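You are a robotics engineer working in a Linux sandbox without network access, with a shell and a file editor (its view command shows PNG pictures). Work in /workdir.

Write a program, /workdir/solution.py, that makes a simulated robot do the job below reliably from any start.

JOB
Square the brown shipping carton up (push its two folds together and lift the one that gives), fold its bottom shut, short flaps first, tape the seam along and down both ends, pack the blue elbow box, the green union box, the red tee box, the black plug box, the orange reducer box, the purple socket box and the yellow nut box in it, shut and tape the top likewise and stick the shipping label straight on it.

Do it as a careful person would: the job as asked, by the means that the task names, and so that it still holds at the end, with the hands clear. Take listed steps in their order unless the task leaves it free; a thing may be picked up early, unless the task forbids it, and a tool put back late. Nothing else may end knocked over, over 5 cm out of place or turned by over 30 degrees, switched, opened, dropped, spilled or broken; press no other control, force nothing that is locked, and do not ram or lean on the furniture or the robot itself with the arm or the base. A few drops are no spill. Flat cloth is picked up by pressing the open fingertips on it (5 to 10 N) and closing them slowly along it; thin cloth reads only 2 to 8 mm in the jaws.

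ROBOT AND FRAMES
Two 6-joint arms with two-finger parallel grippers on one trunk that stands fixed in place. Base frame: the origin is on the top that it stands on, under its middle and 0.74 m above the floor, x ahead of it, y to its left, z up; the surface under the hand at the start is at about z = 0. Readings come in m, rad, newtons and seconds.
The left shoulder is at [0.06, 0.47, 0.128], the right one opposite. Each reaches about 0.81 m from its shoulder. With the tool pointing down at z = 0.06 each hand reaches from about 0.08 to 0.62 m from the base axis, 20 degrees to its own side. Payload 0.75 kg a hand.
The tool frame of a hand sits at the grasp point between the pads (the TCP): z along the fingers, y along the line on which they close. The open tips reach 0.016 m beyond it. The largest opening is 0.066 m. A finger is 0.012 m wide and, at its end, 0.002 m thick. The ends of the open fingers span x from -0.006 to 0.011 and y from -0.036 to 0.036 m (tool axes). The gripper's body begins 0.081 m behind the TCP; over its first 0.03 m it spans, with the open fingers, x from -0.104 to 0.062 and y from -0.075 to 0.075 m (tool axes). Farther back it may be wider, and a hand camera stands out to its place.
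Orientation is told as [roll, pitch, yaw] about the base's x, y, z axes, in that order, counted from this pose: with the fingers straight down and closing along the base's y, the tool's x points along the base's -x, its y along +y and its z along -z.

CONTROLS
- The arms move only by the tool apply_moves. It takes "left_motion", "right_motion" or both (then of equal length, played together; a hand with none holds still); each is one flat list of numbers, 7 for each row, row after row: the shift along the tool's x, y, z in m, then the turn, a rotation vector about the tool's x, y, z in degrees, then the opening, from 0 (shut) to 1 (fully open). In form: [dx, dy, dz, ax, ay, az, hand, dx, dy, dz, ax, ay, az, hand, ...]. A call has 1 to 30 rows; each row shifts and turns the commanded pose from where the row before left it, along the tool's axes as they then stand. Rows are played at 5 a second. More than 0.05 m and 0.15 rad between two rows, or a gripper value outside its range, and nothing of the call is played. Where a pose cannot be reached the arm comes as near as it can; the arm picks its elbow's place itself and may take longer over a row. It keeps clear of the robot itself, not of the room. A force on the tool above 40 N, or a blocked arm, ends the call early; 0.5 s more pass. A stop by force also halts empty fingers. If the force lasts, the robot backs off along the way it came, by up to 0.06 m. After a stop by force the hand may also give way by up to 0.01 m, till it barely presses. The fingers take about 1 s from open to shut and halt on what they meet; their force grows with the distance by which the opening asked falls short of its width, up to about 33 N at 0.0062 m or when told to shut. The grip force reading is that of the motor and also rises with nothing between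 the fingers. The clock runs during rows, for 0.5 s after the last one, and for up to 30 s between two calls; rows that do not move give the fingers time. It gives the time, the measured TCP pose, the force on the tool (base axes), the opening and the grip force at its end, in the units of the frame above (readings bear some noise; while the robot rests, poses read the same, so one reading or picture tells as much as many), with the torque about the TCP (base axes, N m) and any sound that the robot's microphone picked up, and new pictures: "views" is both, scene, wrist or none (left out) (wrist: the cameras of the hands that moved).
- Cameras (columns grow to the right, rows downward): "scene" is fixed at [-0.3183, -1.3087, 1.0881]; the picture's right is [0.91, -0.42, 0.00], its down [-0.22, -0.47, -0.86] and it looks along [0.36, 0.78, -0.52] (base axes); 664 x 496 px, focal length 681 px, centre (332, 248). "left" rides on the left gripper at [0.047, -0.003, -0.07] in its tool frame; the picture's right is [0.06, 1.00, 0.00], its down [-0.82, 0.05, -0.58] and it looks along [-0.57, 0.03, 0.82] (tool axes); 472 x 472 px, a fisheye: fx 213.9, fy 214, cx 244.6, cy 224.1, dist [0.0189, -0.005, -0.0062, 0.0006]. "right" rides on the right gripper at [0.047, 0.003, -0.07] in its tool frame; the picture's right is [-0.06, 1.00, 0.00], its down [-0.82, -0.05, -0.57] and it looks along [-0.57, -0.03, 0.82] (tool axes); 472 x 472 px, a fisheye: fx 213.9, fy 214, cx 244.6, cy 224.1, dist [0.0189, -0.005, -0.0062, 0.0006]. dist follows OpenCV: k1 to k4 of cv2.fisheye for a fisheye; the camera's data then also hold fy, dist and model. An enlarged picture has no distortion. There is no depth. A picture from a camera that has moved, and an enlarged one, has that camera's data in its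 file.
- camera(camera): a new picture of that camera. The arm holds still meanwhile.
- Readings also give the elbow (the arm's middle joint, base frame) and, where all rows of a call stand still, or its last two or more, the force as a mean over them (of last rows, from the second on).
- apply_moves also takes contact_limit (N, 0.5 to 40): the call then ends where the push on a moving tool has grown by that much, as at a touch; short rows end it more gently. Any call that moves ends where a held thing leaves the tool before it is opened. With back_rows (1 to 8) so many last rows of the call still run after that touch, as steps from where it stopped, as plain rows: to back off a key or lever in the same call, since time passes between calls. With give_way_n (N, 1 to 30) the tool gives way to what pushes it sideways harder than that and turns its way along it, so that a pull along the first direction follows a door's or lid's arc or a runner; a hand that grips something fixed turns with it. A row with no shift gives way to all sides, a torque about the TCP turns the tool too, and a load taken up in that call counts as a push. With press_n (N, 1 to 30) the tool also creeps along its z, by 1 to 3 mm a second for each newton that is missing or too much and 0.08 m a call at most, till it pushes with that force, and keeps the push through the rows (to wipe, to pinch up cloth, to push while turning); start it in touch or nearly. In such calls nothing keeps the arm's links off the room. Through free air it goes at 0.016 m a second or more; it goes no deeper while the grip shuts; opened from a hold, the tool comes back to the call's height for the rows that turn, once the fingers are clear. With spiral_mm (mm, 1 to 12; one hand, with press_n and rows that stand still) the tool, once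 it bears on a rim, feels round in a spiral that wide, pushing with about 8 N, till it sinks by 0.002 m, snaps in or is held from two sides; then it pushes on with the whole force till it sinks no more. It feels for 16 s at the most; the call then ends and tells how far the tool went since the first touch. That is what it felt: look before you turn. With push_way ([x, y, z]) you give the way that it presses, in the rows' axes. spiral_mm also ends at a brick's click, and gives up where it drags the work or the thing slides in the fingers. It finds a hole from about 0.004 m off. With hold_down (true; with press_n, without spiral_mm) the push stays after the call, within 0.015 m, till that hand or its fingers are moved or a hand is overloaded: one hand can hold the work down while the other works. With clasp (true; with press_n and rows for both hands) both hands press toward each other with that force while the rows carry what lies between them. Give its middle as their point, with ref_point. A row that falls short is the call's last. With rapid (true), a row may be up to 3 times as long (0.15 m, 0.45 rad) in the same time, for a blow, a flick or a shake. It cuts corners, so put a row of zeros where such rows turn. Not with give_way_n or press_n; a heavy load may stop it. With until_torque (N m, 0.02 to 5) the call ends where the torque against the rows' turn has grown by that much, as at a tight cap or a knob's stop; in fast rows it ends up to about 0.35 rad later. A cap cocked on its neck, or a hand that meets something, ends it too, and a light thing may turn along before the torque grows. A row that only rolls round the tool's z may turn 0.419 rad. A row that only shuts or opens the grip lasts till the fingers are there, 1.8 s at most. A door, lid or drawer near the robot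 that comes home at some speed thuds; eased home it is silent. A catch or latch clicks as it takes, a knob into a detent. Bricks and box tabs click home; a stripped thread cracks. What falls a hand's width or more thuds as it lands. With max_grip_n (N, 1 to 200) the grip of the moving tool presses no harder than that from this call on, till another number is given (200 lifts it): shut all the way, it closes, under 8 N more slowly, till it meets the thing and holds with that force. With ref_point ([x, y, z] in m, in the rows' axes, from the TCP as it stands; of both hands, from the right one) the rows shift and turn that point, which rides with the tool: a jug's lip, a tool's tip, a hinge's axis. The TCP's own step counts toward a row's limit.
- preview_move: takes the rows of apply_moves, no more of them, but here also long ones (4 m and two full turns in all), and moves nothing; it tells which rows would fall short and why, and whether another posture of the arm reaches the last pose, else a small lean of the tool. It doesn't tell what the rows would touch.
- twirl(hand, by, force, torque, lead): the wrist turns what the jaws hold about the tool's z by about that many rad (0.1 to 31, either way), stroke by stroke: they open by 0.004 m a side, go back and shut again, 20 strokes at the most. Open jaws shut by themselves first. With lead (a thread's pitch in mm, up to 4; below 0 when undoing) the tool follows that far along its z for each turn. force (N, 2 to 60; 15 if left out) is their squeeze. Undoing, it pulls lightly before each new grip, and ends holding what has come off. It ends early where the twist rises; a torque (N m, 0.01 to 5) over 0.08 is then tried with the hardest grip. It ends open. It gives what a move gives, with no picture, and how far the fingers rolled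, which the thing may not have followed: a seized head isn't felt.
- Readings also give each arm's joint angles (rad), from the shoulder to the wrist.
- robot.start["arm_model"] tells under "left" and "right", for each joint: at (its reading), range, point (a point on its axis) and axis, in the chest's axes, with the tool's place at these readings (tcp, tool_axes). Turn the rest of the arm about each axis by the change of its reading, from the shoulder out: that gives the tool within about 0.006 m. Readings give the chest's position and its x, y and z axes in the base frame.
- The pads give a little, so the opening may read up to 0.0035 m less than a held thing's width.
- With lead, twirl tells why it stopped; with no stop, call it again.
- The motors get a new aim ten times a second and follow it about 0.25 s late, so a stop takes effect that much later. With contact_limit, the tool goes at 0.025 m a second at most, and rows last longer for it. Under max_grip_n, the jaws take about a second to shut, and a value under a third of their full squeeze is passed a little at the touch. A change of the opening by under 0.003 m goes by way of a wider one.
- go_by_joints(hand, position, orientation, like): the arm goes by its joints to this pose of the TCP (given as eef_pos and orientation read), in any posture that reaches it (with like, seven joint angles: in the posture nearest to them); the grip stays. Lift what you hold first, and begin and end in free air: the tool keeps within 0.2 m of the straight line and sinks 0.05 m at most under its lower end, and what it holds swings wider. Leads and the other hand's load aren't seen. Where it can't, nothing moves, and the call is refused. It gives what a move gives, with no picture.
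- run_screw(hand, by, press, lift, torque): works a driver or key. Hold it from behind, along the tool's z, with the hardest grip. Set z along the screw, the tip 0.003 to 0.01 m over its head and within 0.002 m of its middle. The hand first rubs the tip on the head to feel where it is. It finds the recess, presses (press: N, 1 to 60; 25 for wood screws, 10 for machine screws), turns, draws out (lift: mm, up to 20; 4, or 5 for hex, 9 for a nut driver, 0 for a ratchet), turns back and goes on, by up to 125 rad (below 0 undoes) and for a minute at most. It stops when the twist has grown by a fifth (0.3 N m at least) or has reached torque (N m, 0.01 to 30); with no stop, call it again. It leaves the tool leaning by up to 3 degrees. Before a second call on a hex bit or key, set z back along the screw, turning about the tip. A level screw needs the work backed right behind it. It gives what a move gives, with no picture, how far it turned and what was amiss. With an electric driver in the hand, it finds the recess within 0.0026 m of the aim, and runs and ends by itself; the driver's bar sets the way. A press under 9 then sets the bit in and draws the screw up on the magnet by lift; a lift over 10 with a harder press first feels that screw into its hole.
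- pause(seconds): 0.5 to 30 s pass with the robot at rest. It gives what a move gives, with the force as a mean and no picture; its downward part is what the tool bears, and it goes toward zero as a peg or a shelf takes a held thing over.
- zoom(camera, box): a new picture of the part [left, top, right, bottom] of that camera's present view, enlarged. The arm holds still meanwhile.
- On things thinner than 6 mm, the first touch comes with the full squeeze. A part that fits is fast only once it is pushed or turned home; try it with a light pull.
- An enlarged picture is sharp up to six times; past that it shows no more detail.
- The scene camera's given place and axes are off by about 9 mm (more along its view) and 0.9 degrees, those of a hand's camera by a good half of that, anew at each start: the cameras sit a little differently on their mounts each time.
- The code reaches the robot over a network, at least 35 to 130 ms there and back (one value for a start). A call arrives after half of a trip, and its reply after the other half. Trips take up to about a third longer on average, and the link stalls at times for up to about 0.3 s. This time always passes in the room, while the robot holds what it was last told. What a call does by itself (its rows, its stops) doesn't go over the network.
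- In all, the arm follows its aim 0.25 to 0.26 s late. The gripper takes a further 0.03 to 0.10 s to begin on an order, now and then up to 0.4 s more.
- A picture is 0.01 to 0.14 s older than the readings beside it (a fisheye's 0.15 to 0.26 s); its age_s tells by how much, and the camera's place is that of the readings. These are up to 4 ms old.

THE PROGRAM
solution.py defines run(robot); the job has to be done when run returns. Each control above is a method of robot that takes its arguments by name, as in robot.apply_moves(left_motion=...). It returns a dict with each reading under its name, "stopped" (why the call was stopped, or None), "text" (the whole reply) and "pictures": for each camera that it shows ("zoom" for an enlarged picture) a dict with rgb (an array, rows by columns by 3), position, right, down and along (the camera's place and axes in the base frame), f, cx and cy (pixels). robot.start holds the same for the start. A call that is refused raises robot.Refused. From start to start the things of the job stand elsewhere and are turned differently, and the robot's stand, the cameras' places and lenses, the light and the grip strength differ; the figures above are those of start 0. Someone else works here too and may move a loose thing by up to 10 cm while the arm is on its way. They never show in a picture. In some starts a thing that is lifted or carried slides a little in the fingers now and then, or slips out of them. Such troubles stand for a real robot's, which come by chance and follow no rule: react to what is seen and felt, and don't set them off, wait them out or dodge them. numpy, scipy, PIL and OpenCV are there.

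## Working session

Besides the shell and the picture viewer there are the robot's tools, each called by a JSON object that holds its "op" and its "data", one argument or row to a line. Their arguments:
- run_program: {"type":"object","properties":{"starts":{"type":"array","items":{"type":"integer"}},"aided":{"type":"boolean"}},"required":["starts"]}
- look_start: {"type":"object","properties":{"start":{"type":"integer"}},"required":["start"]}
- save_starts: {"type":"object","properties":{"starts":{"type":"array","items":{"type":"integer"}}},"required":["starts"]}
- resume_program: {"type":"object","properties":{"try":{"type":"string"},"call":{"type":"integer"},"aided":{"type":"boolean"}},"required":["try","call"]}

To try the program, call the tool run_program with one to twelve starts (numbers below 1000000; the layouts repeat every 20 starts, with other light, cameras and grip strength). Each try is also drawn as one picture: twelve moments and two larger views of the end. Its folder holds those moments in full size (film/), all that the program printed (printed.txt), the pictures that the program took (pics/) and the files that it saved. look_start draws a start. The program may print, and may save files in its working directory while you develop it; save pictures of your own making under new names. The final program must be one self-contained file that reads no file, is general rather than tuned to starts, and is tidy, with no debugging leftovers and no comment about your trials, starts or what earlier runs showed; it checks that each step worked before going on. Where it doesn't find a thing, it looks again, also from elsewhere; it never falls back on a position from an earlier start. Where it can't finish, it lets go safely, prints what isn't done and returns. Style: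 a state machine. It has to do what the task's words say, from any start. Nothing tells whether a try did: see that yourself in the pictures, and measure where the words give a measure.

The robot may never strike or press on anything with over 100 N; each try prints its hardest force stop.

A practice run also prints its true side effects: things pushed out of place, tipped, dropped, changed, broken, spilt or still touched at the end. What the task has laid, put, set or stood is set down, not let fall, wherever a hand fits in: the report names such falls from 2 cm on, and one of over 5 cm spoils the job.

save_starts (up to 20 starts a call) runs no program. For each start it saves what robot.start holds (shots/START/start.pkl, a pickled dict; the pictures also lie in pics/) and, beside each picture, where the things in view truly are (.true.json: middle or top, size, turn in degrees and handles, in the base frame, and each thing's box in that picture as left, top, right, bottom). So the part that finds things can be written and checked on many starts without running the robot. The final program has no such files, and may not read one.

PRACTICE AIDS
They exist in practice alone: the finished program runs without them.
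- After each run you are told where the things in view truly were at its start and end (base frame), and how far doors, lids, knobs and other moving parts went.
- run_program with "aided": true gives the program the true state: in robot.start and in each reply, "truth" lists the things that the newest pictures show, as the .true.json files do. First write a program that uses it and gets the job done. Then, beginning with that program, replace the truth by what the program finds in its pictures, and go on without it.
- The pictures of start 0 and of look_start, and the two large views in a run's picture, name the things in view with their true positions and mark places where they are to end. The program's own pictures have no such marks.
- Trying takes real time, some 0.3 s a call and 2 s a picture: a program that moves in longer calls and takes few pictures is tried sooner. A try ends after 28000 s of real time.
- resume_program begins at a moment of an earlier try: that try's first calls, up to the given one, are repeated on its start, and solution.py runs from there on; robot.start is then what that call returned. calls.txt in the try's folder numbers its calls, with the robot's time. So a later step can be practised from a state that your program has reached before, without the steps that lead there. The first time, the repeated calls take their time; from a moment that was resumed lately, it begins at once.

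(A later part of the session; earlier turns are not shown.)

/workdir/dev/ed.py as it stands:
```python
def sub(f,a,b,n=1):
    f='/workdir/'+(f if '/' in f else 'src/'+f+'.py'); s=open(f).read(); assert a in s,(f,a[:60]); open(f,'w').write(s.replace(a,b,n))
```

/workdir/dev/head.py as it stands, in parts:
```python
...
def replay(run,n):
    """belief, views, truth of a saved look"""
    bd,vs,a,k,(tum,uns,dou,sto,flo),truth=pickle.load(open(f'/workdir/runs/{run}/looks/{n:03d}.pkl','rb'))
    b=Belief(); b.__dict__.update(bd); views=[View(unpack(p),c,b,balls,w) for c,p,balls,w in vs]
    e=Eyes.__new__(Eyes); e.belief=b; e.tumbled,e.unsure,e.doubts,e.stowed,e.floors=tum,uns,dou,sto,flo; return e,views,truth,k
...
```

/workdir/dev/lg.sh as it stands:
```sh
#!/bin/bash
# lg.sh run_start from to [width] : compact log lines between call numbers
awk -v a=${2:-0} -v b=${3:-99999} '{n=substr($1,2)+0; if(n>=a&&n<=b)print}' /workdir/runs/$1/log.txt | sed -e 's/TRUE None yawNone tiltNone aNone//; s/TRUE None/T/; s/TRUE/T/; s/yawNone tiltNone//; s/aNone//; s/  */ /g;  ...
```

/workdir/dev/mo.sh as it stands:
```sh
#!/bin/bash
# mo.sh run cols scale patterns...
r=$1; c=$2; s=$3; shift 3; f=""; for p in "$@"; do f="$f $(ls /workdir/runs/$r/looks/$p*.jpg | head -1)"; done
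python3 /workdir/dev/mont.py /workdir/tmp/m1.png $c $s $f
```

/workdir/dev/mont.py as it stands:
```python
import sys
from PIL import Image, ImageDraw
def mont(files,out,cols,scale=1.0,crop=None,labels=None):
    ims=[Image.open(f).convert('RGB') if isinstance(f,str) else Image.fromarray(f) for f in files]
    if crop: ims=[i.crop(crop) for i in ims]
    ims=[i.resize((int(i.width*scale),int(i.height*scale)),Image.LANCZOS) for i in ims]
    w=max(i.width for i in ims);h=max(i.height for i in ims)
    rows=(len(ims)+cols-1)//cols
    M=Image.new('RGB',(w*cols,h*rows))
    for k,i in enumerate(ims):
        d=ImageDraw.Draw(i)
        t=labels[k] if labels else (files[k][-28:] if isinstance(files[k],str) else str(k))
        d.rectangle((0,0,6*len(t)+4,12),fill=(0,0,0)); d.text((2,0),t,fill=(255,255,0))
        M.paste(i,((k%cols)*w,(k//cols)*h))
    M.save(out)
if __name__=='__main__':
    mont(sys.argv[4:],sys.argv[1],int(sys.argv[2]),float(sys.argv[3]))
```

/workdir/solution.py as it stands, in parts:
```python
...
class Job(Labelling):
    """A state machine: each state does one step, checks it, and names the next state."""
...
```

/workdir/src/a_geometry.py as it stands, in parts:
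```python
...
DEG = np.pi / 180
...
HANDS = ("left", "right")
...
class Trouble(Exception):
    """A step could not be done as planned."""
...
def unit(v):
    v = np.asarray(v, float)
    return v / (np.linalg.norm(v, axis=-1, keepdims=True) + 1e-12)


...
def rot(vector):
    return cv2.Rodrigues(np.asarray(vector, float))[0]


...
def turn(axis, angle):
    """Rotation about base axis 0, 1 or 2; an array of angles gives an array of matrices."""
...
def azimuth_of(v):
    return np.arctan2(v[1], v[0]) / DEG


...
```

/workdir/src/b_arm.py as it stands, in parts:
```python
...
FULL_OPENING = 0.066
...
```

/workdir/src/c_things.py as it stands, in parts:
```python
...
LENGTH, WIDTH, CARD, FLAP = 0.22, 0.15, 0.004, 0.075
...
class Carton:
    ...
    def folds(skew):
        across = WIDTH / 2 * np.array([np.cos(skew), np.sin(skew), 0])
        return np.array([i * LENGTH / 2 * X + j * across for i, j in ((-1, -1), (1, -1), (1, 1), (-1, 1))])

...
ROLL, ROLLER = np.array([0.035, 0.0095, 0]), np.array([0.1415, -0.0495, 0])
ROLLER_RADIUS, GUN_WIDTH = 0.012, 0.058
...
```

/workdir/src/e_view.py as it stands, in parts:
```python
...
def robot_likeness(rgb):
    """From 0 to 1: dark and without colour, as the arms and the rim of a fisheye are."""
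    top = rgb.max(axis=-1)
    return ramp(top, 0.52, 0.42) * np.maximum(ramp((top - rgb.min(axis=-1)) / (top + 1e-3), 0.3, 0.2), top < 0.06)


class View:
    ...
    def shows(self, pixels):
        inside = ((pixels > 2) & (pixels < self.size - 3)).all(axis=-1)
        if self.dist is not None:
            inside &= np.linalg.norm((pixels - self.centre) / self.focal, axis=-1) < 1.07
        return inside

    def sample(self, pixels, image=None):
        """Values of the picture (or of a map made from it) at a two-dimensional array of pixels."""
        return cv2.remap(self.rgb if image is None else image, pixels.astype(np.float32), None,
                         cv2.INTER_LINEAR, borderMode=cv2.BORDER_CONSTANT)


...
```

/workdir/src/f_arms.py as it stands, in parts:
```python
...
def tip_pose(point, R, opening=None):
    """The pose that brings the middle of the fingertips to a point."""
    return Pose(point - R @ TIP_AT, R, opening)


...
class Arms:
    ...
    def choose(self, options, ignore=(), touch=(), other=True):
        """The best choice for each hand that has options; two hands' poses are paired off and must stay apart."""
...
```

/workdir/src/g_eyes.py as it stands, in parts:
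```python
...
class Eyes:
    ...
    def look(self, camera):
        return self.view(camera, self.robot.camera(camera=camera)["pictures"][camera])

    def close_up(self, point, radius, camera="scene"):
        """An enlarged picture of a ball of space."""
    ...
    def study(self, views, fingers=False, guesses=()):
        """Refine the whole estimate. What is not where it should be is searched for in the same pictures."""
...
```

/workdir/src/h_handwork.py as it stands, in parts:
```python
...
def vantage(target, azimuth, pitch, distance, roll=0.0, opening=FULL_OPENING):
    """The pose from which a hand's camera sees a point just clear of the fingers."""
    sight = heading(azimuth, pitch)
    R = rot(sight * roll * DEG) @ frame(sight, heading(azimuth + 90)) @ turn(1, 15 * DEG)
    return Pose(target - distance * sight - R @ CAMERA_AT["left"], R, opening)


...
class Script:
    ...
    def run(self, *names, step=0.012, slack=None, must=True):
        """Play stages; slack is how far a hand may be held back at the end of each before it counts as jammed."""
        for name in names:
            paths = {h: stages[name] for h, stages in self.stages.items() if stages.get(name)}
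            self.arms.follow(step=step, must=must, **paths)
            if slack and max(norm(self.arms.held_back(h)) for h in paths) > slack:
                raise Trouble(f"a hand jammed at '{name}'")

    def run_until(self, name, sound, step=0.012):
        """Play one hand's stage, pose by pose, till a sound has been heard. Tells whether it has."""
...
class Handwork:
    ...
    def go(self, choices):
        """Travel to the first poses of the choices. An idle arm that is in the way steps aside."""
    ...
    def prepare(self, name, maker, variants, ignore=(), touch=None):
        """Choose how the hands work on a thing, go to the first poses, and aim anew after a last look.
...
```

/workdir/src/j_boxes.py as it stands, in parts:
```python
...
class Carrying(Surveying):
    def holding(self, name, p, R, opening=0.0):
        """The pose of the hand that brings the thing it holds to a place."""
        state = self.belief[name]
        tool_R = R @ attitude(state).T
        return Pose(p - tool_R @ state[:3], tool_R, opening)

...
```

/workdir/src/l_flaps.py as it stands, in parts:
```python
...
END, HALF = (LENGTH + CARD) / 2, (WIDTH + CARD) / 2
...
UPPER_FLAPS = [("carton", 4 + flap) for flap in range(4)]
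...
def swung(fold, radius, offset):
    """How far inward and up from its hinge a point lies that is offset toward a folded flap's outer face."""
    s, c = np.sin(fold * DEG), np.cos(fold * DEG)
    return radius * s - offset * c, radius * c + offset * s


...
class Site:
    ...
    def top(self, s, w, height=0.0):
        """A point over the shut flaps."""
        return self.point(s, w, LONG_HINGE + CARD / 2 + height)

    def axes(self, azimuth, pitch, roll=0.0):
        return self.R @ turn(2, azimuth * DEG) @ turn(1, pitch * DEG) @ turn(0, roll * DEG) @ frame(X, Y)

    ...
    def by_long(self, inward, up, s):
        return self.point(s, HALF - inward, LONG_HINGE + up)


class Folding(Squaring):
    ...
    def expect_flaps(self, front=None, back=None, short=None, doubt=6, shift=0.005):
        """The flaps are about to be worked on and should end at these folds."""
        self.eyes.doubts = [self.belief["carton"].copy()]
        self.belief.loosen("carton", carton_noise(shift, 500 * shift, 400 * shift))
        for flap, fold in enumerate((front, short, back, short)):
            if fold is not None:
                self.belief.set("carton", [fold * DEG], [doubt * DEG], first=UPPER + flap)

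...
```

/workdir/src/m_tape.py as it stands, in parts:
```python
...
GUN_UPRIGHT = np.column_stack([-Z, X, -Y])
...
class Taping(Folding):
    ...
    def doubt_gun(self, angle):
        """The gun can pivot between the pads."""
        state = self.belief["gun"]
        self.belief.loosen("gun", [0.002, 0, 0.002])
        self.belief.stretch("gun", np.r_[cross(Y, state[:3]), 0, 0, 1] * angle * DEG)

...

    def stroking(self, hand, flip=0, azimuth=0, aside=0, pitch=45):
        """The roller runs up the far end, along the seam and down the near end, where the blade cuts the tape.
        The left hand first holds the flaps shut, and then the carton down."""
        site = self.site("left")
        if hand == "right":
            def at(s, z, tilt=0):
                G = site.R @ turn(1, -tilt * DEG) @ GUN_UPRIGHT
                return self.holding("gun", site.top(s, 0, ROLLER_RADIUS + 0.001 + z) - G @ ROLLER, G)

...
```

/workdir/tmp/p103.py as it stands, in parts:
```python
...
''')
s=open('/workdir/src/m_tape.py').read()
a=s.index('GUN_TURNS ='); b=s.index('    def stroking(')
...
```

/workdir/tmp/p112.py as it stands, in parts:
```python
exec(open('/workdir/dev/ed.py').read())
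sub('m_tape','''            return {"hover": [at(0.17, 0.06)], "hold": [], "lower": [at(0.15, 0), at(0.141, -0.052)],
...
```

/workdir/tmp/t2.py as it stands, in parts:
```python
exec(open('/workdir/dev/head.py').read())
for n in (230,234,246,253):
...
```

```bash
cd /workdir; dev/lg.sh 071_start7 239 999 200
```

```text
#239 t441 ===== tape cpu 1 pics 0 real 0
#240 t442 go l 0.96 [0, 0, -50, 45] q[-1.1 0.4 0.9 0.1 1.3 -0.2] r 0.92 [] q[0.6 -0.1 1.9 -0.1 -0.7 0.1]
#247 t461 look rls 0.4s car 309/336 gun 110/171[-1,1,2] 
#247 t461 carton [352 -10 126] [-52 0 0] sk88 up[52 89 52 87] | T [353 -10 127] yaw-52.0 tilt90 a88 bB53 fB53 lB89 rB89
#248 t465 hold roller[166 15 58] rot[4 1 1] l[0 -1 12] w40 T [353 -10 126] yaw-52.0 tilt90 a87 bB90 fB90 lB90 rB90
#249 t467 lower roller[140 -1 -39] rot[0 -7 0] r[2 -1 -5] w22 T [353 -10 126] yaw-52.0 tilt90 a87 bB90 fB90 lB90 rB90
#250 t468 touch roller[126 -1 -37] rot[0 -9 0] r[4 -3 -4] w22 T [353 -10 126] yaw-52.0 tilt90 a87 bB90 fB90 lB90 rB90
#251 t469 roller[127 2 -38] rot[1 -8 -3] r[6 -5 -3] w22 T [353 -10 126] yaw-52.0 tilt90 a87 bB90 fB90 lB90 rB90
#252 t470 apply_moves heard: rip
#252 t470 roller[126 3 -39] rot[1 -8 -2] r[6 -5 -3] w23 T [353 -10 126] yaw-52.0 tilt90 a87 bB90 fB90 lB90 rB90
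#253 t472 climb roller[121 6 19] rot[2 -1 0] r[2 0 -3] w22 T [353 -10 126] yaw-52.0 tilt90 a87 bB90 fB90 lB90 rB90
#254 t475 apply_moves heard: snap, rip
#254 t475 edge roller[74 6 12] rot[3 1 0] r[0 -5 15] w22 T [353 -10 126] yaw-52.0 tilt90 a87 bB90 fB90 lB90 rB90
#255 t475 snap edge T [353 -10 126] yaw-52.0 tilt90 a87 bB90 fB90 lB90 rB90
#256 t478 aside roller[73 7 12] rot[3 1 0] l[1 2 -1] w0 T [353 -10 126] yaw-52.0 tilt90 a87 bB90 fB90 lB90 rB90
#257 t482 apply_moves heard: rip, rip, rip
#257 t482 along roller[-83 6 12] rot[3 2 0] r[1 -7 14] w22 T [353 -10 126] yaw-52.0 tilt90 a87 bB90 fB90 lB90 rB90
#258 t485 anchor roller[-84 5 12] rot[2 2 0] l[0 -3 19] w0 T [351 -11 126] yaw-52.0 tilt90 a87 bB90 fB90 lB90 rB90
#259 t489 apply_moves heard: rip
#259 t489 over roller[-120 0 5] rot[0 -18 0] r[0 -3 8] w22 T [351 -12 126] yaw-52.0 tilt90 a87 bB90 fB90 lB90 rB90
#260 t493 apply_moves heard: rip
#260 t493 tilt roller[-127 -6 -26] rot[-2 -52 1] r[-4 1 -6] w22 T [351 -12 126] yaw-52.0 tilt90 a87 bB90 fB90 lB90 rB90
#261 t494 down roller[-128 -7 -65] rot[-2 -51 1] r[-5 1 -7] w22 T [351 -12 126] yaw-52.0 tilt90 a87 bB90 fB90 lB90 rB90
#262 t494 snap down T [351 -12 126] yaw-52.0 tilt90 a87 bB90 fB90 lB90 rB90
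#263 t496 apply_moves heard: snap
#263 t496 cut roller[-129 -4 -62] rot[-1 -37 0] r[-1 1 -7] w22 T [351 -12 126] yaw-52.0 tilt90 a87 bB90 fB90 lB90 rB90
#264 t497 cut2 roller[-137 -8 -53] rot[-1 -24 1] r[-8 0 1] w22 T [351 -12 126] yaw-52.0 tilt90 a87 bB90 fB90 lB90 rB90
#265 t498 cut3 roller[-143 -7 -44] rot[0 -14 1] r[-10 -1 7] w23 T [351 -12 126] yaw-52.0 tilt90 a87 bB90 fB90 lB90 rB90
#266 t500 cut4 roller[-168 -4 -60] rot[-1 -23 0] r[-2 1 -7] w23 T [351 -12 126] yaw-52.0 tilt90 a87 bB90 fB90 lB90 rB90
#267 t502 cut5 roller[-166 0 -13] rot[-1 -20 1] r[1 0 -6] w23 T [351 -12 126] yaw-52.0 tilt90 a87 bB90 fB90 lB90 rB90
#268 t503 cut6 roller[-168 0 40] rot[-1 -15 1] r[1 0 -5] w23 T [351 -12 126] yaw-52.0 tilt90 a87 bB90 fB90 lB90 rB90
#269 t505 cut7 roller[-132 4 70] rot[0 -7 0] r[2 2 -8] w22 T [351 -12 126] yaw-52.0 tilt90 a87 bB90 fB90 lB90 rB90
#270 t505 snap cut7 T [351 -12 126] yaw-52.0 tilt90 a87 bB90 fB90 lB90 rB90
#271 t507 leave roller[-68 7 90] rot[1 2 0] l[1 1 -1] w0 r[2 3 -7] w22 T [351 -11 127] yaw-52.0 tilt90 a87 bB90 fB90 lB90 rB90
#274 t507 found gun [62 -17 -22] [1. -180. 22.]
#274 t507 look lrs 1.5s car 152/186 gun 66/89[-1,-3,2] 
#274 t507 carton [351 -10 126] [-52 0 0] sk88 up[90 89 90 89] | T [351 -11 127] yaw-52.0 tilt90 a87 bB90 fB90 lB90 rB90
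#274 t507 ===== return_gun cpu 4 pics 9 real 158
#274 t507 go r 0.37 [18, 0, -90] q[-0.2 0.4 1.8 0.5 1.9 2.2]
#279 t523 look rs 1.7s car 175/187 gun 122/150[1,1,2] pur 8/12 
#279 t523 carton [351 -10 126] [-51 0 0] sk89 up[64 76 90 89] | T [351 -11 127] yaw-52.0 tilt90 a87 bB90 fB90 lB90 rB90
#279 t523 go r 0.54 [18, 0, -90] q[-0.3 0.3 1.9 0.6 1.8 2.2]
#282 t526 look rs 0.2s car 174/186 gun 92/125[2,0,1] pur 8/12 
#282 t526 carton [351 -10 126] [-52 0 0] sk89 up[64 76 90 89] | T [351 -11 127] yaw-52.0 tilt90 a87 bB90 fB90 lB90 rB90
#283 t532 down r[0 0 1] w22 T [351 -11 127] yaw-52.0 tilt90 a87 bB90 fB90 lB90 rB90
#284 t532 snap down T [351 -11 127] yaw-52.0 tilt90 a87 bB90 fB90 lB90 rB90
#285 t533 open r[0 -1 1] w46 T [351 -11 127] yaw-52.0 tilt90 a87 bB90 fB90 lB90 rB90
#286 t535 leave r[-2 -1 0] w46 T [351 -11 127] yaw-52.0 tilt90 a87 bB90 fB90 lB90 rB90
#288 t535 look rs 0.2s car 179/197 yel 7/13 
#288 t535 carton [351 -10 126] [-52 0 0] sk89 up[64 76 89 89] | T [351 -11 127] yaw-52.0 tilt90 a87 bB90 fB90 lB90 rB90
#288 t535 ===== turn_over cpu 7 pics 16 real 234
#288 t535 place ('fold', 'tape') [0.33 0. -62. ] [np.float64(0.81), np.float64(0.93)]
#288 t535 go l 0.78 [0, -35, -1] q[-0.8 -0.2 2.3 -1.2 0.5 0.7] r 0.92 [0, 0, -1] q[0.4 0.7 1. 0.8 1.7 -1.8]
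#294 t549 look lrs 3.2s car 379/443 red 16/29 
#294 t549 carton [351 -10 126] [-51 0 0] sk88 up[64 96 87 92] | T [352 -12 127] yaw-52.0 tilt90 a87 lB90 rB90
#295 t554 meet l[0 3 0] w65 r[-2 -2 -3] w66 T [352 -12 127] yaw-52.0 tilt90 a87 lB90 rB90
#296 t555 squeeze l[-4 1 1] w66 r[9 -13 -1] w66 T [354 -16 126] yaw-50.0 tilt90 a87 lB90 rB90
#299 t572 carry l[-1 4 -3] w66 r[10 -13 -4] w66 T [333 -5 122] yaw-66.0 tilt87 a87 fB90 lB90 rB90
#300 t572 snap carry T [333 -5 122] yaw-66.0 tilt87 a87 fB90 lB90 rB90
#301 t574 down l[-4 3 3] w66 r[9 -12 1] w66 T [331 -5 53] yaw-65.0 tilt90 a87 fB90 lB90 rB90
#302 t574 snap down T [331 -5 53] yaw-65.0 tilt90 a87 fB90 lB90 rB90
#303 t577 leave l[1 0 2] w66 r[0 -4 0] w66 T [329 -3 53] yaw-66.0 tilt90 a87 lB90 rB90
#303 t577 go l 0.95 q[-1. -0.2 1.8 -0. 1. 0. ] r 0.96 q[1.1 -0.2 1.8 -0. 1. 0. ]
#307 t583 look lrs 0.3s car 331/352 yel 7/11 
#307 t583 carton [329 -3 52] [-66 0 0] sk93 up[0 0 1 -1] | T [330 -3 52] yaw-66.0 tilt90 a87 
#307 t583 ===== turn_over cpu 14 pics 24 real 345
#307 t583 ===== splay cpu 14 pics 24 real 345
#307 t583 END cpu 14 pics 24 real 345 {}
```

```bash
cd /workdir; dev/mo.sh 071_start7 4 0.85 255 262 270 274_l 294_r 294_l 294_s 300
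```

```text
(no output)
```

View /workdir/tmp/m1.png

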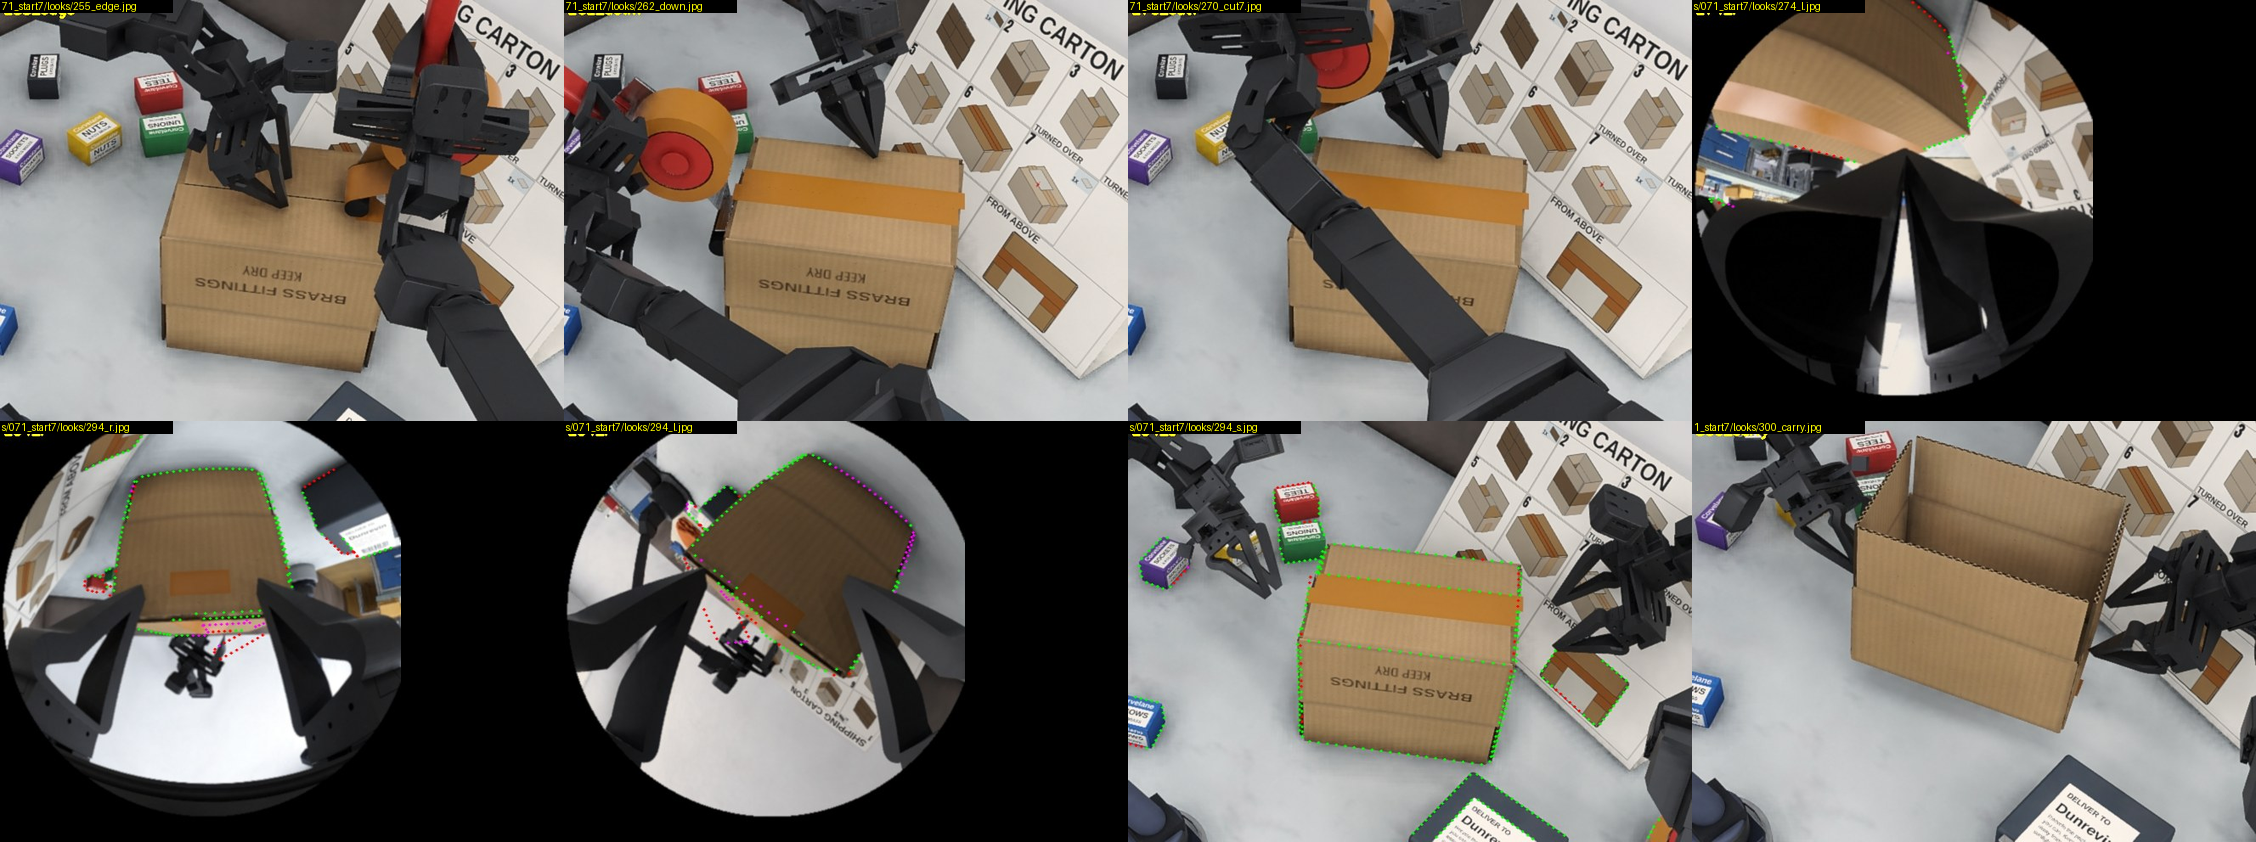

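```bash
cd /workdir; cat src/n_turning.py src/o_packing.py src/p_label.py
```

```text
# ---------------------------------------------------------------- moving the carton between both hands

CARTON_PARTS = [("carton", part) for part in range(12)]
WORK_PLACE, TURNING_PLACE = np.array([0.33, 0.0, -62]), np.array([0.31, -0.04, 0.23])
CLASP_BELOW, CLASP_PITCH, SQUEEZE = 0.011, 44, 0.01


class Turning(Taping):
    def clasping(self, hand, flip, slant, way):
        """The open fingertips press on both end walls and carry the carton to its place, rolling it over on the way."""
        state, goal = self.belief["carton"], self.goal_place
        first, azimuth = state[:3] - CLASP_BELOW * Z * (-1 if self.upright() else 1), state[3] / DEG
        last = np.r_[goal[:2], ON_BOTTOM + CLASP_BELOW if way else first[2]]

        def at(middle, azimuth, pitch=CLASP_PITCH, roll=0.0, gap=-SQUEEZE):
            site = Site(np.r_[middle, azimuth * DEG], hand)
            R = rot(heading(azimuth) * slant * DEG) @ site.axes(0, pitch, roll * SIDE[hand] + 180 * flip)
            return tip_pose(site.point(-END - CARD / 2 - gap - 0.006 * np.sin(pitch * DEG), 0, 0), R, FULL_OPENING)

        def toward(low, azimuth, t, share, roll):
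            return at(low + t * (TURNING_PLACE - low), azimuth + t * (-85 - azimuth), share * CLASP_PITCH, roll)

        swing, turned = ((0, 1), (0.3, 1), (0.6, 1), (1, 0.9), (1, 0.45)), 180 * way
        if way:
            carry = ([toward(first + 0.09 * Z, azimuth, t, share, 0) for t, share in swing]
                     + [at(TURNING_PLACE, -85, 0, way * roll) for roll in range(0, 181, 20)]
                     + [toward(last + 0.075 * Z, goal[2], t, share, turned) for t, share in swing[::-1]])
        else:
            carry = [at(first + t * (last - first) + 0.008 * Z, azimuth + t * wrap(goal[2] - azimuth, 360)) for t in (0, 0.5, 1)]
        return {"hover": [at(first + 0.05 * Z, azimuth, gap=0.035)], "meet": [at(first, azimuth, gap=0.02)],
                "squeeze": [at(first, azimuth)], "carry": carry, "down": [at(last - 0.004 * Z, goal[2], roll=turned)],
                "leave": [at(last, goal[2], roll=turned, gap=0.018), at(last + 0.07 * Z, goal[2], roll=turned, gap=0.035)]}

    def carry_carton(self, ways):
        """Bring the carton to its place: rolled over by one of the ways (1, -1), or as it stands (0)."""
        belief = self.belief
        ignore = CARTON_PARTS + self.packed
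        variants = self.easiest(self.clasping, [dict.fromkeys(HANDS, [
            (abs(slant) / 200, flip, slant, way) for flip in (0, 1) for slant in (0, 20, -20, 35, -35, 50, -50)]) for way in ways], ignore)
        script = self.prepare("carton", self.clasping, variants, ignore)
        script.run("meet", step=0.016, slack=0.012)
        script.run("squeeze", step=0.008)
        before = belief["carton"].copy()
        after = standing_carton(self.goal_place, True, skew=np.pi - before[SKEW])
        if ways == (0,):
            after[2], after[SKEW:] = before[2], before[SKEW:]
        belief.set("carton", after, np.r_[carton_noise(0.008, 4, 1.5, [1.5] * 4, 0.2, 0.001), np.full(4, 0.01)])
        self.eyes.doubts = [before]
        for name in set(self.packed) & set(belief.things()):
            p, R = belief.pose(name)
            moved = turn(2, after[3] - before[3])
            belief.set(name, as_state(after[:3] + moved @ (p - before[:3]), moved @ R), JUST_FOUND)
        script.run("carry", step=0.016)
        script.run("down", "leave", step=0.012)
        self.inspect("carton")

    def upright(self):
        return bool(self.belief["carton"][2] < (ON_BOTTOM + ON_FLAPS) / 2)

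    def ease(self, job, place, upright):
        """The planner's score for folding or taping with the carton at a place; -1 if it cannot be done there."""
        belief = self.belief
        with belief.supposing():
            if job == "fold":
                maker, variants, folds = self.straddling, self.STRADDLES, (0, CREASED)
            else:
                maker, variants, folds = self.stroking, self.STROKES, (SPRUNG_BACK, TUCKED)
                belief["gun"][:], belief.holder["gun"] = GUN_HELD, "right"
            belief["carton"][:] = standing_carton(place, upright, *folds)
            return self.score(maker, variants, [*UPPER_FLAPS, *BOXES], ["carton"])

    def best_place(self, jobs, upright, boxes=BOXES):
        """Where the carton stands free and suits the first of the jobs, and the others too if possible."""
        obstacles = self.obstacles() + self.belief.solids([n for n in boxes if n not in self.packed])
        outline = np.vstack([rim(2 * END, 2 * HALF, z) for z in (0.01, 0.06)]
                            + [rim(2 * END, 2 * HALF + 2 * FLAP - 0.02, 0.11)] * upright)
        ranked = []
        for place in map(np.array, itertools.product(np.arange(0.27, 0.36, 0.02), np.arange(-0.06, 0.13, 0.02), range(-74, -49, 6))):
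            gap = gaps_to(placed(outline, place), obstacles).min()
            if gap > 0.01:
                ranked.append((0.1 * norm((place - WORK_PLACE) / [0.04, 0.05, 10]) + 25 * max(0, 0.03 - gap), place))
        best = np.inf, None
        for cost, place in sorted(ranked, key=lambda r: r[0])[:70]:
            for weight, job in zip((3, 1), jobs):
                if cost < best[0]:
                    cost += weight * max(0, 0.65 - self.ease(job, place, upright))
            best = min(best, (cost, place), key=lambda r: r[0])
        if best[0] > 3:
            raise Trouble("there is no room to work on the carton")
        return best[1]

    def suit_carton_to(self, *jobs):
        """Shift the carton if the first of the jobs is hard to do where it stands."""
        place, upright = place_of(self.belief["carton"]), self.upright()
        ease = self.ease(jobs[0], place, upright)
        if ease < 0.3:
            self.goal_place = self.best_place(jobs, upright)
            if self.ease(jobs[0], self.goal_place, upright) > ease + 0.15:
                self.carry_carton((0,))


# ---------------------------------------------------------------- packing

SLOTS = [(s, w) for w in (-0.033, 0.033) for s in (0.028, -0.028)]


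class Packing(Turning):
    def in_carton(self, name):
        return name not in self.belief.holder and name not in self.eyes.unsure and self.eyes.over_carton(self.belief.pose(name)[0])

    def level_at(self, s, w):
        """The height of what lies in the carton under a box that is set down here."""
        site = self.site("left")
        points = site.point(s, w, 0) * FLAT + rim(0.03, 0.046, 1.0, 3) @ site.R.T
        solids = self.belief.solids(self.packed)
        return max([CARTON_FLOOR] + [1 - cast(point, -Z[None], solids)[0][0] for point in points if solids])

    def packing(self, hand, name, slot, lean, righted):
        """Boxes go in across the seam, with the hand's camera over the nearer long wall."""
        site, (s, w) = self.site("left"), slot
        down = frame(-Z, np.sign(w) * site.R[:, 0])
        held = down @ attitude(self.belief[name])
        _, narrow, level = stance(held)
        level = turn(2, wrap(azimuth_of(site.R[:, 0]) - azimuth_of(level[:, narrow]), 180) * DEG) @ level
        spot = site.point(s, w, 0) * FLAT
        outward = cross(unit((spot - SHOULDER[hand]) * FLAT), Z) * DEG
        R = rot(lean * outward) @ rot(righted * rotvec(level @ held.T)) @ held
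        place = self.holding(name, spot + (self.level_at(s, w) + np.abs(R[2]) @ BOX_SIZE / 2 + 0.003) * Z, R)
        opened = min(FULL_OPENING, self.arms.width(hand) + 0.012)
        hover = Pose(site.middle * FLAT + 0.235 * Z, rot((22 + lean / 2) * outward) @ place.R, 0.0)
        above = Pose(place.p * FLAT + 0.145 * Z, rot((4 + lean / 2) * outward) @ place.R, 0.0)
        return {"hover": [hover], "above": [above, Pose(place.p + 0.03 * Z, place.R, 0.0)], "down": [place],
                "open": [place._replace(opening=opened)] * 2,
                "leave": [above._replace(opening=opened), hover._replace(opening=opened)]}

    def pack_box(self, name):
        belief = self.belief
        if name not in belief.holder:
            if name in self.eyes.unsure:
                return self.inspect(name, ["left"])
            if not self.can_grip(name):
                return self.take_box_aside(name, self.carton_plots())
            self.pick_box(name)
        levels = [self.level_at(*slot) for slot in SLOTS]
        variants = [(20 * (level - min(levels)) + 0.02 * k + lean / 30 + 0.5 * (1 - righted), name, slot, lean, righted)
                    for k, (slot, level) in enumerate(zip(SLOTS, levels)) if level < min(levels) + 0.02
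                    for lean in (0, 5, 10, 15) for righted in (1, 0.5, 0)]
        belief.loosen(name, IN_HAND * [1, 0.2, 1, 0.3, 0.3, 3])
        script = self.prepare("carton", self.packing, {"left": variants}, touch=["carton", *self.packed])
        floor = self.level_at(*script.variants["left"][1])
        script.run("above", step=0.02, slack=0.012)
        script.run("down", step=0.012)
        self.set_free(name, floor)
        script.run("open", "leave", step=0.025)
        if not self.eyes.study([self.eyes.look("left")]).confirms(name):
            self.inspect(name, ["left"], pitch=80)

    def carton_plots(self):
        state = self.belief["carton"]
        return [plot(state, state[3], LENGTH + 0.14, WIDTH + 0.24)]


# ---------------------------------------------------------------- the label

BITE, LABEL_ASIDE, DROOP = 0.016, 0.028, 38


class Labelling(Packing):
    def label_grip(self, hand, flip, slant, pitch):
        """Pinch the end of the label that stands out from the feeder, and peel it upward."""
        p, R = self.belief.pose("feeder")
        edge = p + R @ (LABEL_ON_FEEDER - LABEL_LENGTH / 2 * Y)
        tool_R = rolled(frame(heading(azimuth_of(R[:, 1]) + slant, pitch), Z), flip)

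        def at(inward, up, opening):
            return tip_pose(edge + (BITE + inward) * R[:, 1] + up * Z, tool_R, opening)

        return {"hover": [at(-0.05, 0.06, 0.033)], "in": [at(-0.035, 0, 0.033), at(0, 0, 0.033)],
                "peel": [at(x, z, 0.0) for x, z in ((-0.005, 0.015), (-0.02, 0.03), (-0.04, 0.05), (-0.04, 0.09), (0, 0.15))]}

    def label_on_feeder(self, views):
        p, R = self.belief.pose("feeder")
        points = p + (LABEL_ON_FEEDER + rim(0.066, 0.1, 0, 6)) @ R.T
        return max(likeness(view.sample(view.pixels(points)[None]), "paper").mean() for view in views) > 0.6

    def pick_label(self):
        arms, belief = self.arms, self.belief
        self.inspect("feeder", ["right"])
        variants = [(abs(slant) / 150 + abs(pitch - 25) / 60, flip, slant, pitch)
                    for flip in (0, 1) for slant in (0, -15, 15, -28, 28, -40) for pitch in (25, 33, 42)]
        script = self.prepare("feeder", self.label_grip, {"right": variants})
        script.run("in", step=0.012, slack=0.008)
        arms.grip(right=0.0)
        p, R = belief.pose("feeder")
        belief.set("label", as_state(p + R @ LABEL_ON_FEEDER, R), np.zeros(6))
        arms.hold("label", "right", IN_HAND)
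        script.run("peel", step=0.008)
        if self.label_on_feeder([self.eyes.look("right")]):
            belief.let_go("label", np.zeros(6))
            belief.absent.add("label")
            raise Trouble("the label stayed on the feeder")
        belief.set("bare feeder", belief["feeder"].copy(), JUST_FOUND)
        belief.absent.add("feeder")

    def sticking(self, hand, side, flip=0, azimuth=0):
        """The right hand lays the label's free end down first; the left one presses it on from end to end."""
        site, w = self.site("left"), side * LABEL_ASIDE
        if hand == "left":
            def press(s, z):
                return tip_pose(site.top(s, w, z), site.axes(azimuth, 60, 180 * flip), 0.02)

            return {"hover": [press(-0.085, 0.11)], "lay": [], "far": [press(-0.045, 0.025), press(-0.045, -0.006)],
                    "middle": [press(-0.045, 0.02), press(-0.005, 0.02), press(-0.005, -0.008)], "open": [], "draw": [],
                    "near": [press(-0.005, 0.025), press(0.04, 0.03), press(0.04, -0.006)],
                    "leave": [press(0.04, 0.03), press(-0.06, 0.12)]}
        flat = site.R @ turn(2, 90 * DEG)

        def at(s, z, opening=0.0):
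            return self.holding("label", site.top(s + BITE - LABEL_LENGTH / 2, w, z), flat, opening)

        return {"hover": [at(0.03, 0.11)], "lay": [at(0.022, 0.07), at(0.036, 0.045), at(0.045, 0.02), at(0.047, 0.009)],
                "open": [at(0.047, 0.013, 0.016)] * 3, "draw": [at(0.07, 0.013, 0.016), at(0.1, 0.013, 0.016), at(0.14, 0.07, 0.016)]}

    def stick_label(self):
        belief = self.belief
        variants = self.easiest(self.sticking, [
            {"right": [(0.1 * (side < 0), side)],
             "left": [(abs(azimuth + 20) / 80, side, flip, azimuth) for flip in (0, 1) for azimuth in (-20, -5, -35)]}
            for side in (1, -1)], touch=["carton"])
        script = self.prepare("carton", self.sticking, variants)
        side = script.variants["right"][0]
        script.run("lay", "far", "middle", step=0.01)
        site = self.site("left")
        belief.let_go("label", np.zeros(6))
        belief.set("label", as_state(site.top(0.006, side * LABEL_ASIDE, 0.001), site.R @ turn(2, 90 * DEG)), JUST_FOUND)
        script.run("open", "draw", step=0.008)
        script.run("near", "leave", step=0.012)
```

```bash
cd /workdir; grep -n "class Trouble" -A14 src/a_geometry.py; cat > tmp/p113.py <<'E'
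exec(open('/workdir/dev/ed.py').read())
s=open('/workdir/src/m_tape.py').read()
i=s.index('    def stroking(')
s=s[:i]+'''    def gun_stroke(self, twist):
        """The roller runs up the far end, along the seam and down the near end, where the blade cuts the tape.
        Against the far end the gun gives in the fingers, so there the hand is twisted further to press it on."""
        site = self.site("left")

        def at(s, z, tilt=0, twist=0):
            G = site.R @ turn(1, -tilt * DEG) @ GUN_UPRIGHT
            pose = self.holding("gun", site.top(s, 0, ROLLER_RADIUS + 0.001 + z) - G @ ROLLER, G)
            return pose._replace(R=rot(site.R[:, 1] * twist * DEG) @ pose.R)

        return {"hover": [at(0.17, 0.06)], "hold": [], "lower": [at(0.15, 0, 4), at(0.141, -0.045, 8)],
                "touch": [at(0.12, -0.045, 8)], "stick": [at(0.12, -0.045, 8, twist)],
                "climb": [at(0.12, -0.04, 8, twist + 3), at(0.12, -0.011, 8, twist + 3), at(0.114, 0.011, 3)],
                "edge": [at(0.101, 0.008), at(0.096, -0.01), at(0.075, -0.012)], "aside": [],
                "along": [at(-0.08, -0.012)], "anchor": [], "over": [at(-0.105, -0.012, 12), at(-0.12, -0.011, 18)],
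                "tilt": [at(-0.127, -0.013, 28), at(-0.123, -0.016, 42), at(-0.112, -0.021, 55)],
                "down": [at(-0.1, -0.027, 56), at(-0.097, -0.046, 56)],
                "cut": [at(-0.102, -0.048, 43), at(-0.11, -0.05, 34), at(-0.13, -0.05, 26)],
                "lift": [at(-0.15, -0.045, 35), at(-0.15, 0.04, 20), at(-0.1, 0.08, 6)], "leave": [at(-0.06, 0.09)]}

    def steadying(self, flip, azimuth, aside, pitch):
        """The left hand first holds the flaps shut, and then the carton down."""
        site = self.site("left")
        first = np.clip(self.folds()[0].min(), 42, 90)

        def across(fold, lift=0.0):
            inward, up = swung(fold, 0.055, 0.003)
            return tip_pose(site.by_long(HALF, up + lift + 0.005, 0), site.axes(azimuth, 60, 180 * flip),
                            min(FULL_OPENING, 2 * (HALF - inward) - 0.003))

        def beside(z, out=0.0):
            return tip_pose(site.top(0.02, 0.058 + out, z), site.axes(aside, pitch, 180 * flip), 0.0)

        return {"hover": [across(first, 0.05)],
                "hold": [across(first, 0.01), across(first), across((first + 90) / 2), across(90), across(90, -0.012)],
                "aside": [across(90, 0.02), across(90, 0.06), beside(0.06, 0.025)],
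                "anchor": [beside(0.02), beside(-0.013)], "leave": [beside(0.06, 0.025)]}

    def stroking(self, hand, *variant):
        return self.gun_stroke(*variant) if hand == "right" else self.steadying(*variant)

    STROKES = {"right": [(0, 14)],
               "left": [(abs(azimuth) / 150 + abs(aside + 50) / 150 + (pitch - 45) / 150, flip, azimuth, aside, pitch)
                        for flip in (0, 1) for azimuth in (0, -12) for aside in (-50, -65, -35) for pitch in (45, 57)]}

    def tape(self):
        arms = self.arms
        self.doubt_gun(8)
        script = self.prepare("carton", self.stroking, self.STROKES, UPPER_FLAPS)
        if "gun" in self.eyes.unsure:
            raise Trouble("the gun does not sit in the fingers as it should")
        self.expect_flaps(90, 90, 89, doubt=1, shift=0.006)
        script.run("hold", step=0.01, slack=0.02)
        script.run("lower", step=0.02, slack=0.015)
        arms.heard = ""
        script.run("touch", step=0.008)
        for twist in range(6, 27, 4):
            script.stages["right"] = self.gun_stroke(twist)
            if script.run_until("stick", "rip"):
                break
        else:
            script.run("touch", "lower", "hover", step=0.016)
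            raise Trouble("the tape did not take on the far end")
        script.run("climb", "edge", step=0.008)
        script.run("aside", step=0.02)
        script.run("along", "anchor", "over", "tilt", step=0.008)
        arms.heard = ""
        script.run("down", step=0.008)
        script.run_until("cut", "snap")
        script.run("lift", "leave", step=0.016)

    def tape_cover(self, views):
        """The shares of the seam, and of a tail down either end, on which the pictures show tape."""
        site, covers = self.site("left"), []
        lines = [(Z, [site.top(s, 0) for s in np.linspace(-0.1, 0.1, 21)])]
        lines += [(end * site.R[:, 0], [site.top(end * (END + CARD / 2), 0, -z) for z in np.linspace(0.012, 0.038, 7)])
                  for end in (1, -1)]
        for normal, line in lines:
            points = np.array(line)[:, None] + np.array([-0.04, -0.011, 0.011, 0.04])[:, None] * site.R[:, 1]
            taped = np.zeros(len(line), bool)
            for view in views:
                pixels = view.pixels(points)
                rgb = view.sample(pixels)
                seen = (view.shows(pixels) & (unit(view.p - points) @ normal > 0.25) & (robot_likeness(rgb) < 0.5)).all(axis=1)
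                tint = np.log(rgb[..., 0] + 0.02) - np.log(rgb[..., 2] + 0.02)
                taped |= seen & (np.abs(tint[:, [1, 2]] - tint[:, [0, 3]]).min(axis=1) > 0.17)
            covers.append(taped.mean())
        return covers

    def tape_holds(self):
        """Look at the carton from both ends: do the flaps lie shut, with tape all along the seam and down the ends?"""
        options = {}
        for h in HANDS:
            site = self.site(h)
            options[h] = [(abs(aside) / 120 + abs(pitch - 45) / 80 + abs(distance - 0.22) * 4,
                           [vantage(site.top(-END, 0), azimuth_of(site.R[:, 0]) + aside, pitch, distance)])
                          for aside in (0, 20, -20, 40, -40) for pitch in (45, 35, 55) for distance in (0.22, 0.17)]
        self.go(self.arms.choose(options, other=False))
        views = [self.eyes.look(h) for h in HANDS] + [self.eyes.close_up(self.belief.pose("carton")[0], 0.24)]
        self.eyes.study(views)
        return self.folds()[0].min() > 80 and min(self.tape_cover(views)) > 0.84


'''
open('/workdir/src/m_tape.py','w').write(s)
E
python3 tmp/p113.py; cat > tmp/t3.py <<'E'
exec(open('/workdir/dev/head.py').read())
for n in (294,274,288,247):
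    e,views,truth,k=replay('071_start7',n); b=e.belief
    m=e.study(views,**k); j=Job.__new__(Job); j.belief=b; print(n,j.tape_cover(views), b['carton'][7:11]/DEG)
E
python3 tmp/t3.py; cat src/d_belief.py | sed -n 1,170p
```

```text
27:class Trouble(Exception):
28-    """A step could not be done as planned."""
29-
30-
31-class Slipped(Trouble):
32-    """A thing has left the fingers."""
33-
34-    def __init__(self, name):
35-        super().__init__(f"the {name} slipped out of the fingers")
36-        self.name = name
37-
38-
39-class NoPath(Trouble):
40-    """The planner found no way between two postures."""
41-
294 [np.float64(1.0), np.float64(0.7142857142857143), np.float64(0.2857142857142857)] [64.385 96.08  87.293 92.234]
274 [np.float64(0.6190476190476191), np.float64(0.0), np.float64(0.0)] [89.673 88.809 89.999 88.962]
288 [np.float64(1.0), np.float64(0.0), np.float64(0.0)] [64.44  76.45  89.432 89.044]
247 [np.float64(0.14285714285714285), np.float64(0.0), np.float64(0.0)] [52.421 88.535 51.863 86.703]
# ---------------------------------------------------------------- estimate

OFFSET, FLEX, DRIFT, BASE, MOUNT = (slice(6 * i, 6 * i + 6) for i in range(5))
ARM_SPREAD = np.r_[np.array([1, 1, 1, 2.5, 2, 2]) * DEG, 0, 0.002, 0.003, 0.01, 0.01, 0.01,
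                   np.array([0.08, 0.08, 0.1, 0.15, 0.15, 0.15]) * DEG,
                   [0.5 * DEG] * 3, [0.004] * 3, [0.4 * DEG] * 3, [0.0035] * 3]
CAMERA_AT = {h: np.array([0.047, -0.003 * SIDE[h], -0.0695]) for h in HANDS}
CAMERA_AXES = {h: frame([-0.574, 0.0344 * SIDE[h], 0.818], [-0.819, 0.049 * SIDE[h], -0.575]) for h in HANDS}


def twists(axes, points):
    """Columns (spin, shift at the origin) for turning about each axis through its point."""
    return np.vstack([np.transpose(axes), np.cross(points, axes).T])


def free_twists(R, p):
    """Columns for turning about, and then shifting along, the axes R at the point p."""
    return np.hstack([twists(R.T, np.tile(p, (3, 1))), np.vstack([np.zeros((3, 3)), R])])


class Belief:
    """One Gaussian over the things' states, the arms' reading errors and the cameras' mounts."""

    def __init__(self):
        self.mean, self.cov, self.slot = np.zeros(0), np.zeros((0, 0)), {}
        self.holder = {}
        self.load = {h: 0.0 for h in HANDS}
        self.read = {h: np.zeros(6) for h in HANDS}
        self.absent = set()
        for name in THINGS:
            size = LOWER + 4 if name == "carton" else 6
            self.set(name, np.zeros(size), np.zeros(size))
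        self.absent = set(THINGS)
        for h in HANDS:
            self.set(h, np.zeros(len(ARM_SPREAD)), ARM_SPREAD)
            self.set(h + " fingers", [FULL_OPENING], [0.0003])
            self.holder[h + " fingers"] = h
        self.set("scene", np.zeros(6), [0.8 * DEG] * 3 + [0.009] * 3)

    def __getitem__(self, name):
        return self.mean[self.slot[name]]

    def __contains__(self, name):
        return name in self.slot and name not in self.absent

    def things(self):
        return [name for name in self.slot if name in MODELS and name not in self.absent]

    def set(self, name, values, spread, first=0):
        """Start a state (or its entries from first on) afresh."""
        if name not in self.slot:
            self.slot[name] = slice(len(self.mean), len(self.mean) + len(values))
            self.mean, self.cov = np.pad(self.mean, (0, len(values))), np.pad(self.cov, (0, len(values)))
        self.absent.discard(name)
        i = self.slot[name].start + first + np.arange(len(values))
        self.mean[i] = values
        self.cov[i, :] = self.cov[:, i] = 0
        self.cov[i, i] = np.square(spread)

    def loosen(self, name, spread, first=0):
        i = self.slot[name].start + first + np.arange(len(spread))
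        self.cov[i, i] += np.square(spread)

    def stretch(self, name, direction):
        """Allow for one more unknown change, which moves the first entries of a state together."""
        i = self.slot[name].start + np.arange(len(direction))
        self.cov[np.ix_(i, i)] += np.outer(direction, direction)

    def tie(self, name, eye, twists):
        """A thing found on the bench in one picture is off by as much as that picture's camera."""
        p, i = self[name][:3], self.slot[name].start + np.arange(4)
        shift, sight = np.cross(twists[:3].T, p).T + twists[3:], p - eye
        G = np.vstack([shift - np.outer(sight / min(sight[2], -0.3 * norm(sight)), shift[2]), twists[2]]) * [[1], [1], [0], [1]]
        shared = G @ self.cov
        self.cov[i, :] += shared
        self.cov[:, i] += shared.T
        self.cov[np.ix_(i, i)] += shared @ G.T

    def take_up(self, name, hand, spread):
        """From now on a thing's state is told in a hand's tool frame."""
        (p, R), (tool_p, tool_R) = self.pose(name), self.tool(hand)
        self.set(name, as_state((p - tool_p) @ tool_R, tool_R.T @ R), spread)
        self.holder[name], self.load[hand] = hand, MASS.get(name, 0.0)

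    def let_go(self, name, spread):
        self.set(name, as_state(*self.pose(name)), spread)
        self.load[self.holder.pop(name)] = 0.0

    def held_by(self, hand):
        return next((name for name, holder in self.holder.items() if holder == hand and name in THINGS), None)

    def spread(self, name):
        return np.sqrt(np.diag(self.cov)[self.slot[name]])

    def note_posture(self, hand, q):
        """The part of an arm's error that no model explains fades as its joints travel."""
        keep = np.exp(-np.abs(q - self.read[hand]).sum() / 1.5)
        i = np.arange(len(self.mean))[self.slot[hand]][DRIFT]
        self.mean[i] *= keep
        self.cov[i, :] *= keep
        self.cov[:, i] *= keep
        self.cov[i, i] += (1 - keep ** 2) * ARM_SPREAD[DRIFT] ** 2
        self.read[hand] = q

    def joint_error(self, hand, q):
        """True minus read joint angles."""
        e = self[hand]
        return e[OFFSET] + e[FLEX] * gravity_torques(hand, q, self.load[hand]) + e[DRIFT]

    def base(self, hand):
        """Turn and shift that take the arm's nominal place to its true one."""
        e = self[hand][BASE]
        R = rot(e[:3])
        return R, SHOULDER[hand] + e[3:] - R @ SHOULDER[hand]

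    def true_joints(self, hand):
        return self.read[hand] + self.joint_error(hand, self.read[hand])

    def tool(self, hand):
        """The true pose of a TCP."""
        p, R = forward(hand, self.true_joints(hand))
        base_R, base_p = self.base(hand)
        return base_R @ p + base_p, base_R @ R

    def tool_twists(self, hand):
        """How the true tool moves with every entry of the estimate."""
        elbow, wrist, _, frames = links(hand, self.true_joints(hand))
        joints = twists([F[:, k] for F, k in zip(frames, JOINT_AXES)], [SHOULDER[hand]] * 2 + [elbow] + [wrist] * 3)
        J = np.zeros((6, len(self.mean)))
        own = J[:, self.slot[hand]]
        own[:, OFFSET] = own[:, DRIFT] = joints
        own[:, FLEX] = joints * gravity_torques(hand, self.read[hand], self.load[hand])
        own[:, BASE] = free_twists(np.eye(3), SHOULDER[hand])
        return J

    def parts(self, name, state=None):
        """Axes and centres of a thing's solids in the base frame."""
        axes, centres = MODELS[name].place(self[name] if state is None else state)
        if name in self.holder:
            p, R = self.tool(self.holder[name])
            return R @ axes, p + centres @ R.T
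        return axes, centres

    def pose(self, name):
        p, R = self[name][:3].copy(), attitude(self[name])
        if name in self.holder:
            tool_p, tool_R = self.tool(self.holder[name])
            return tool_p + tool_R @ p, tool_R @ R
        return p, R

    def solids(self, names):
        return [part for name in names for part in zip(MODELS[name].solids, *self.parts(name))]

    @contextlib.contextmanager
    def supposing(self):
        """Whatever is changed within is taken back afterwards."""
        before, holder, absent = self.snapshot(), dict(self.holder), set(self.absent)
        try:
            yield
        finally:
            self.restore(before)
            self.holder, self.absent = holder, absent

    def snapshot(self):
        return self.mean.copy(), self.cov.copy()

    def restore(self, snapshot):
        self.mean, self.cov = snapshot[0].copy(), snapshot[1].copy()
```

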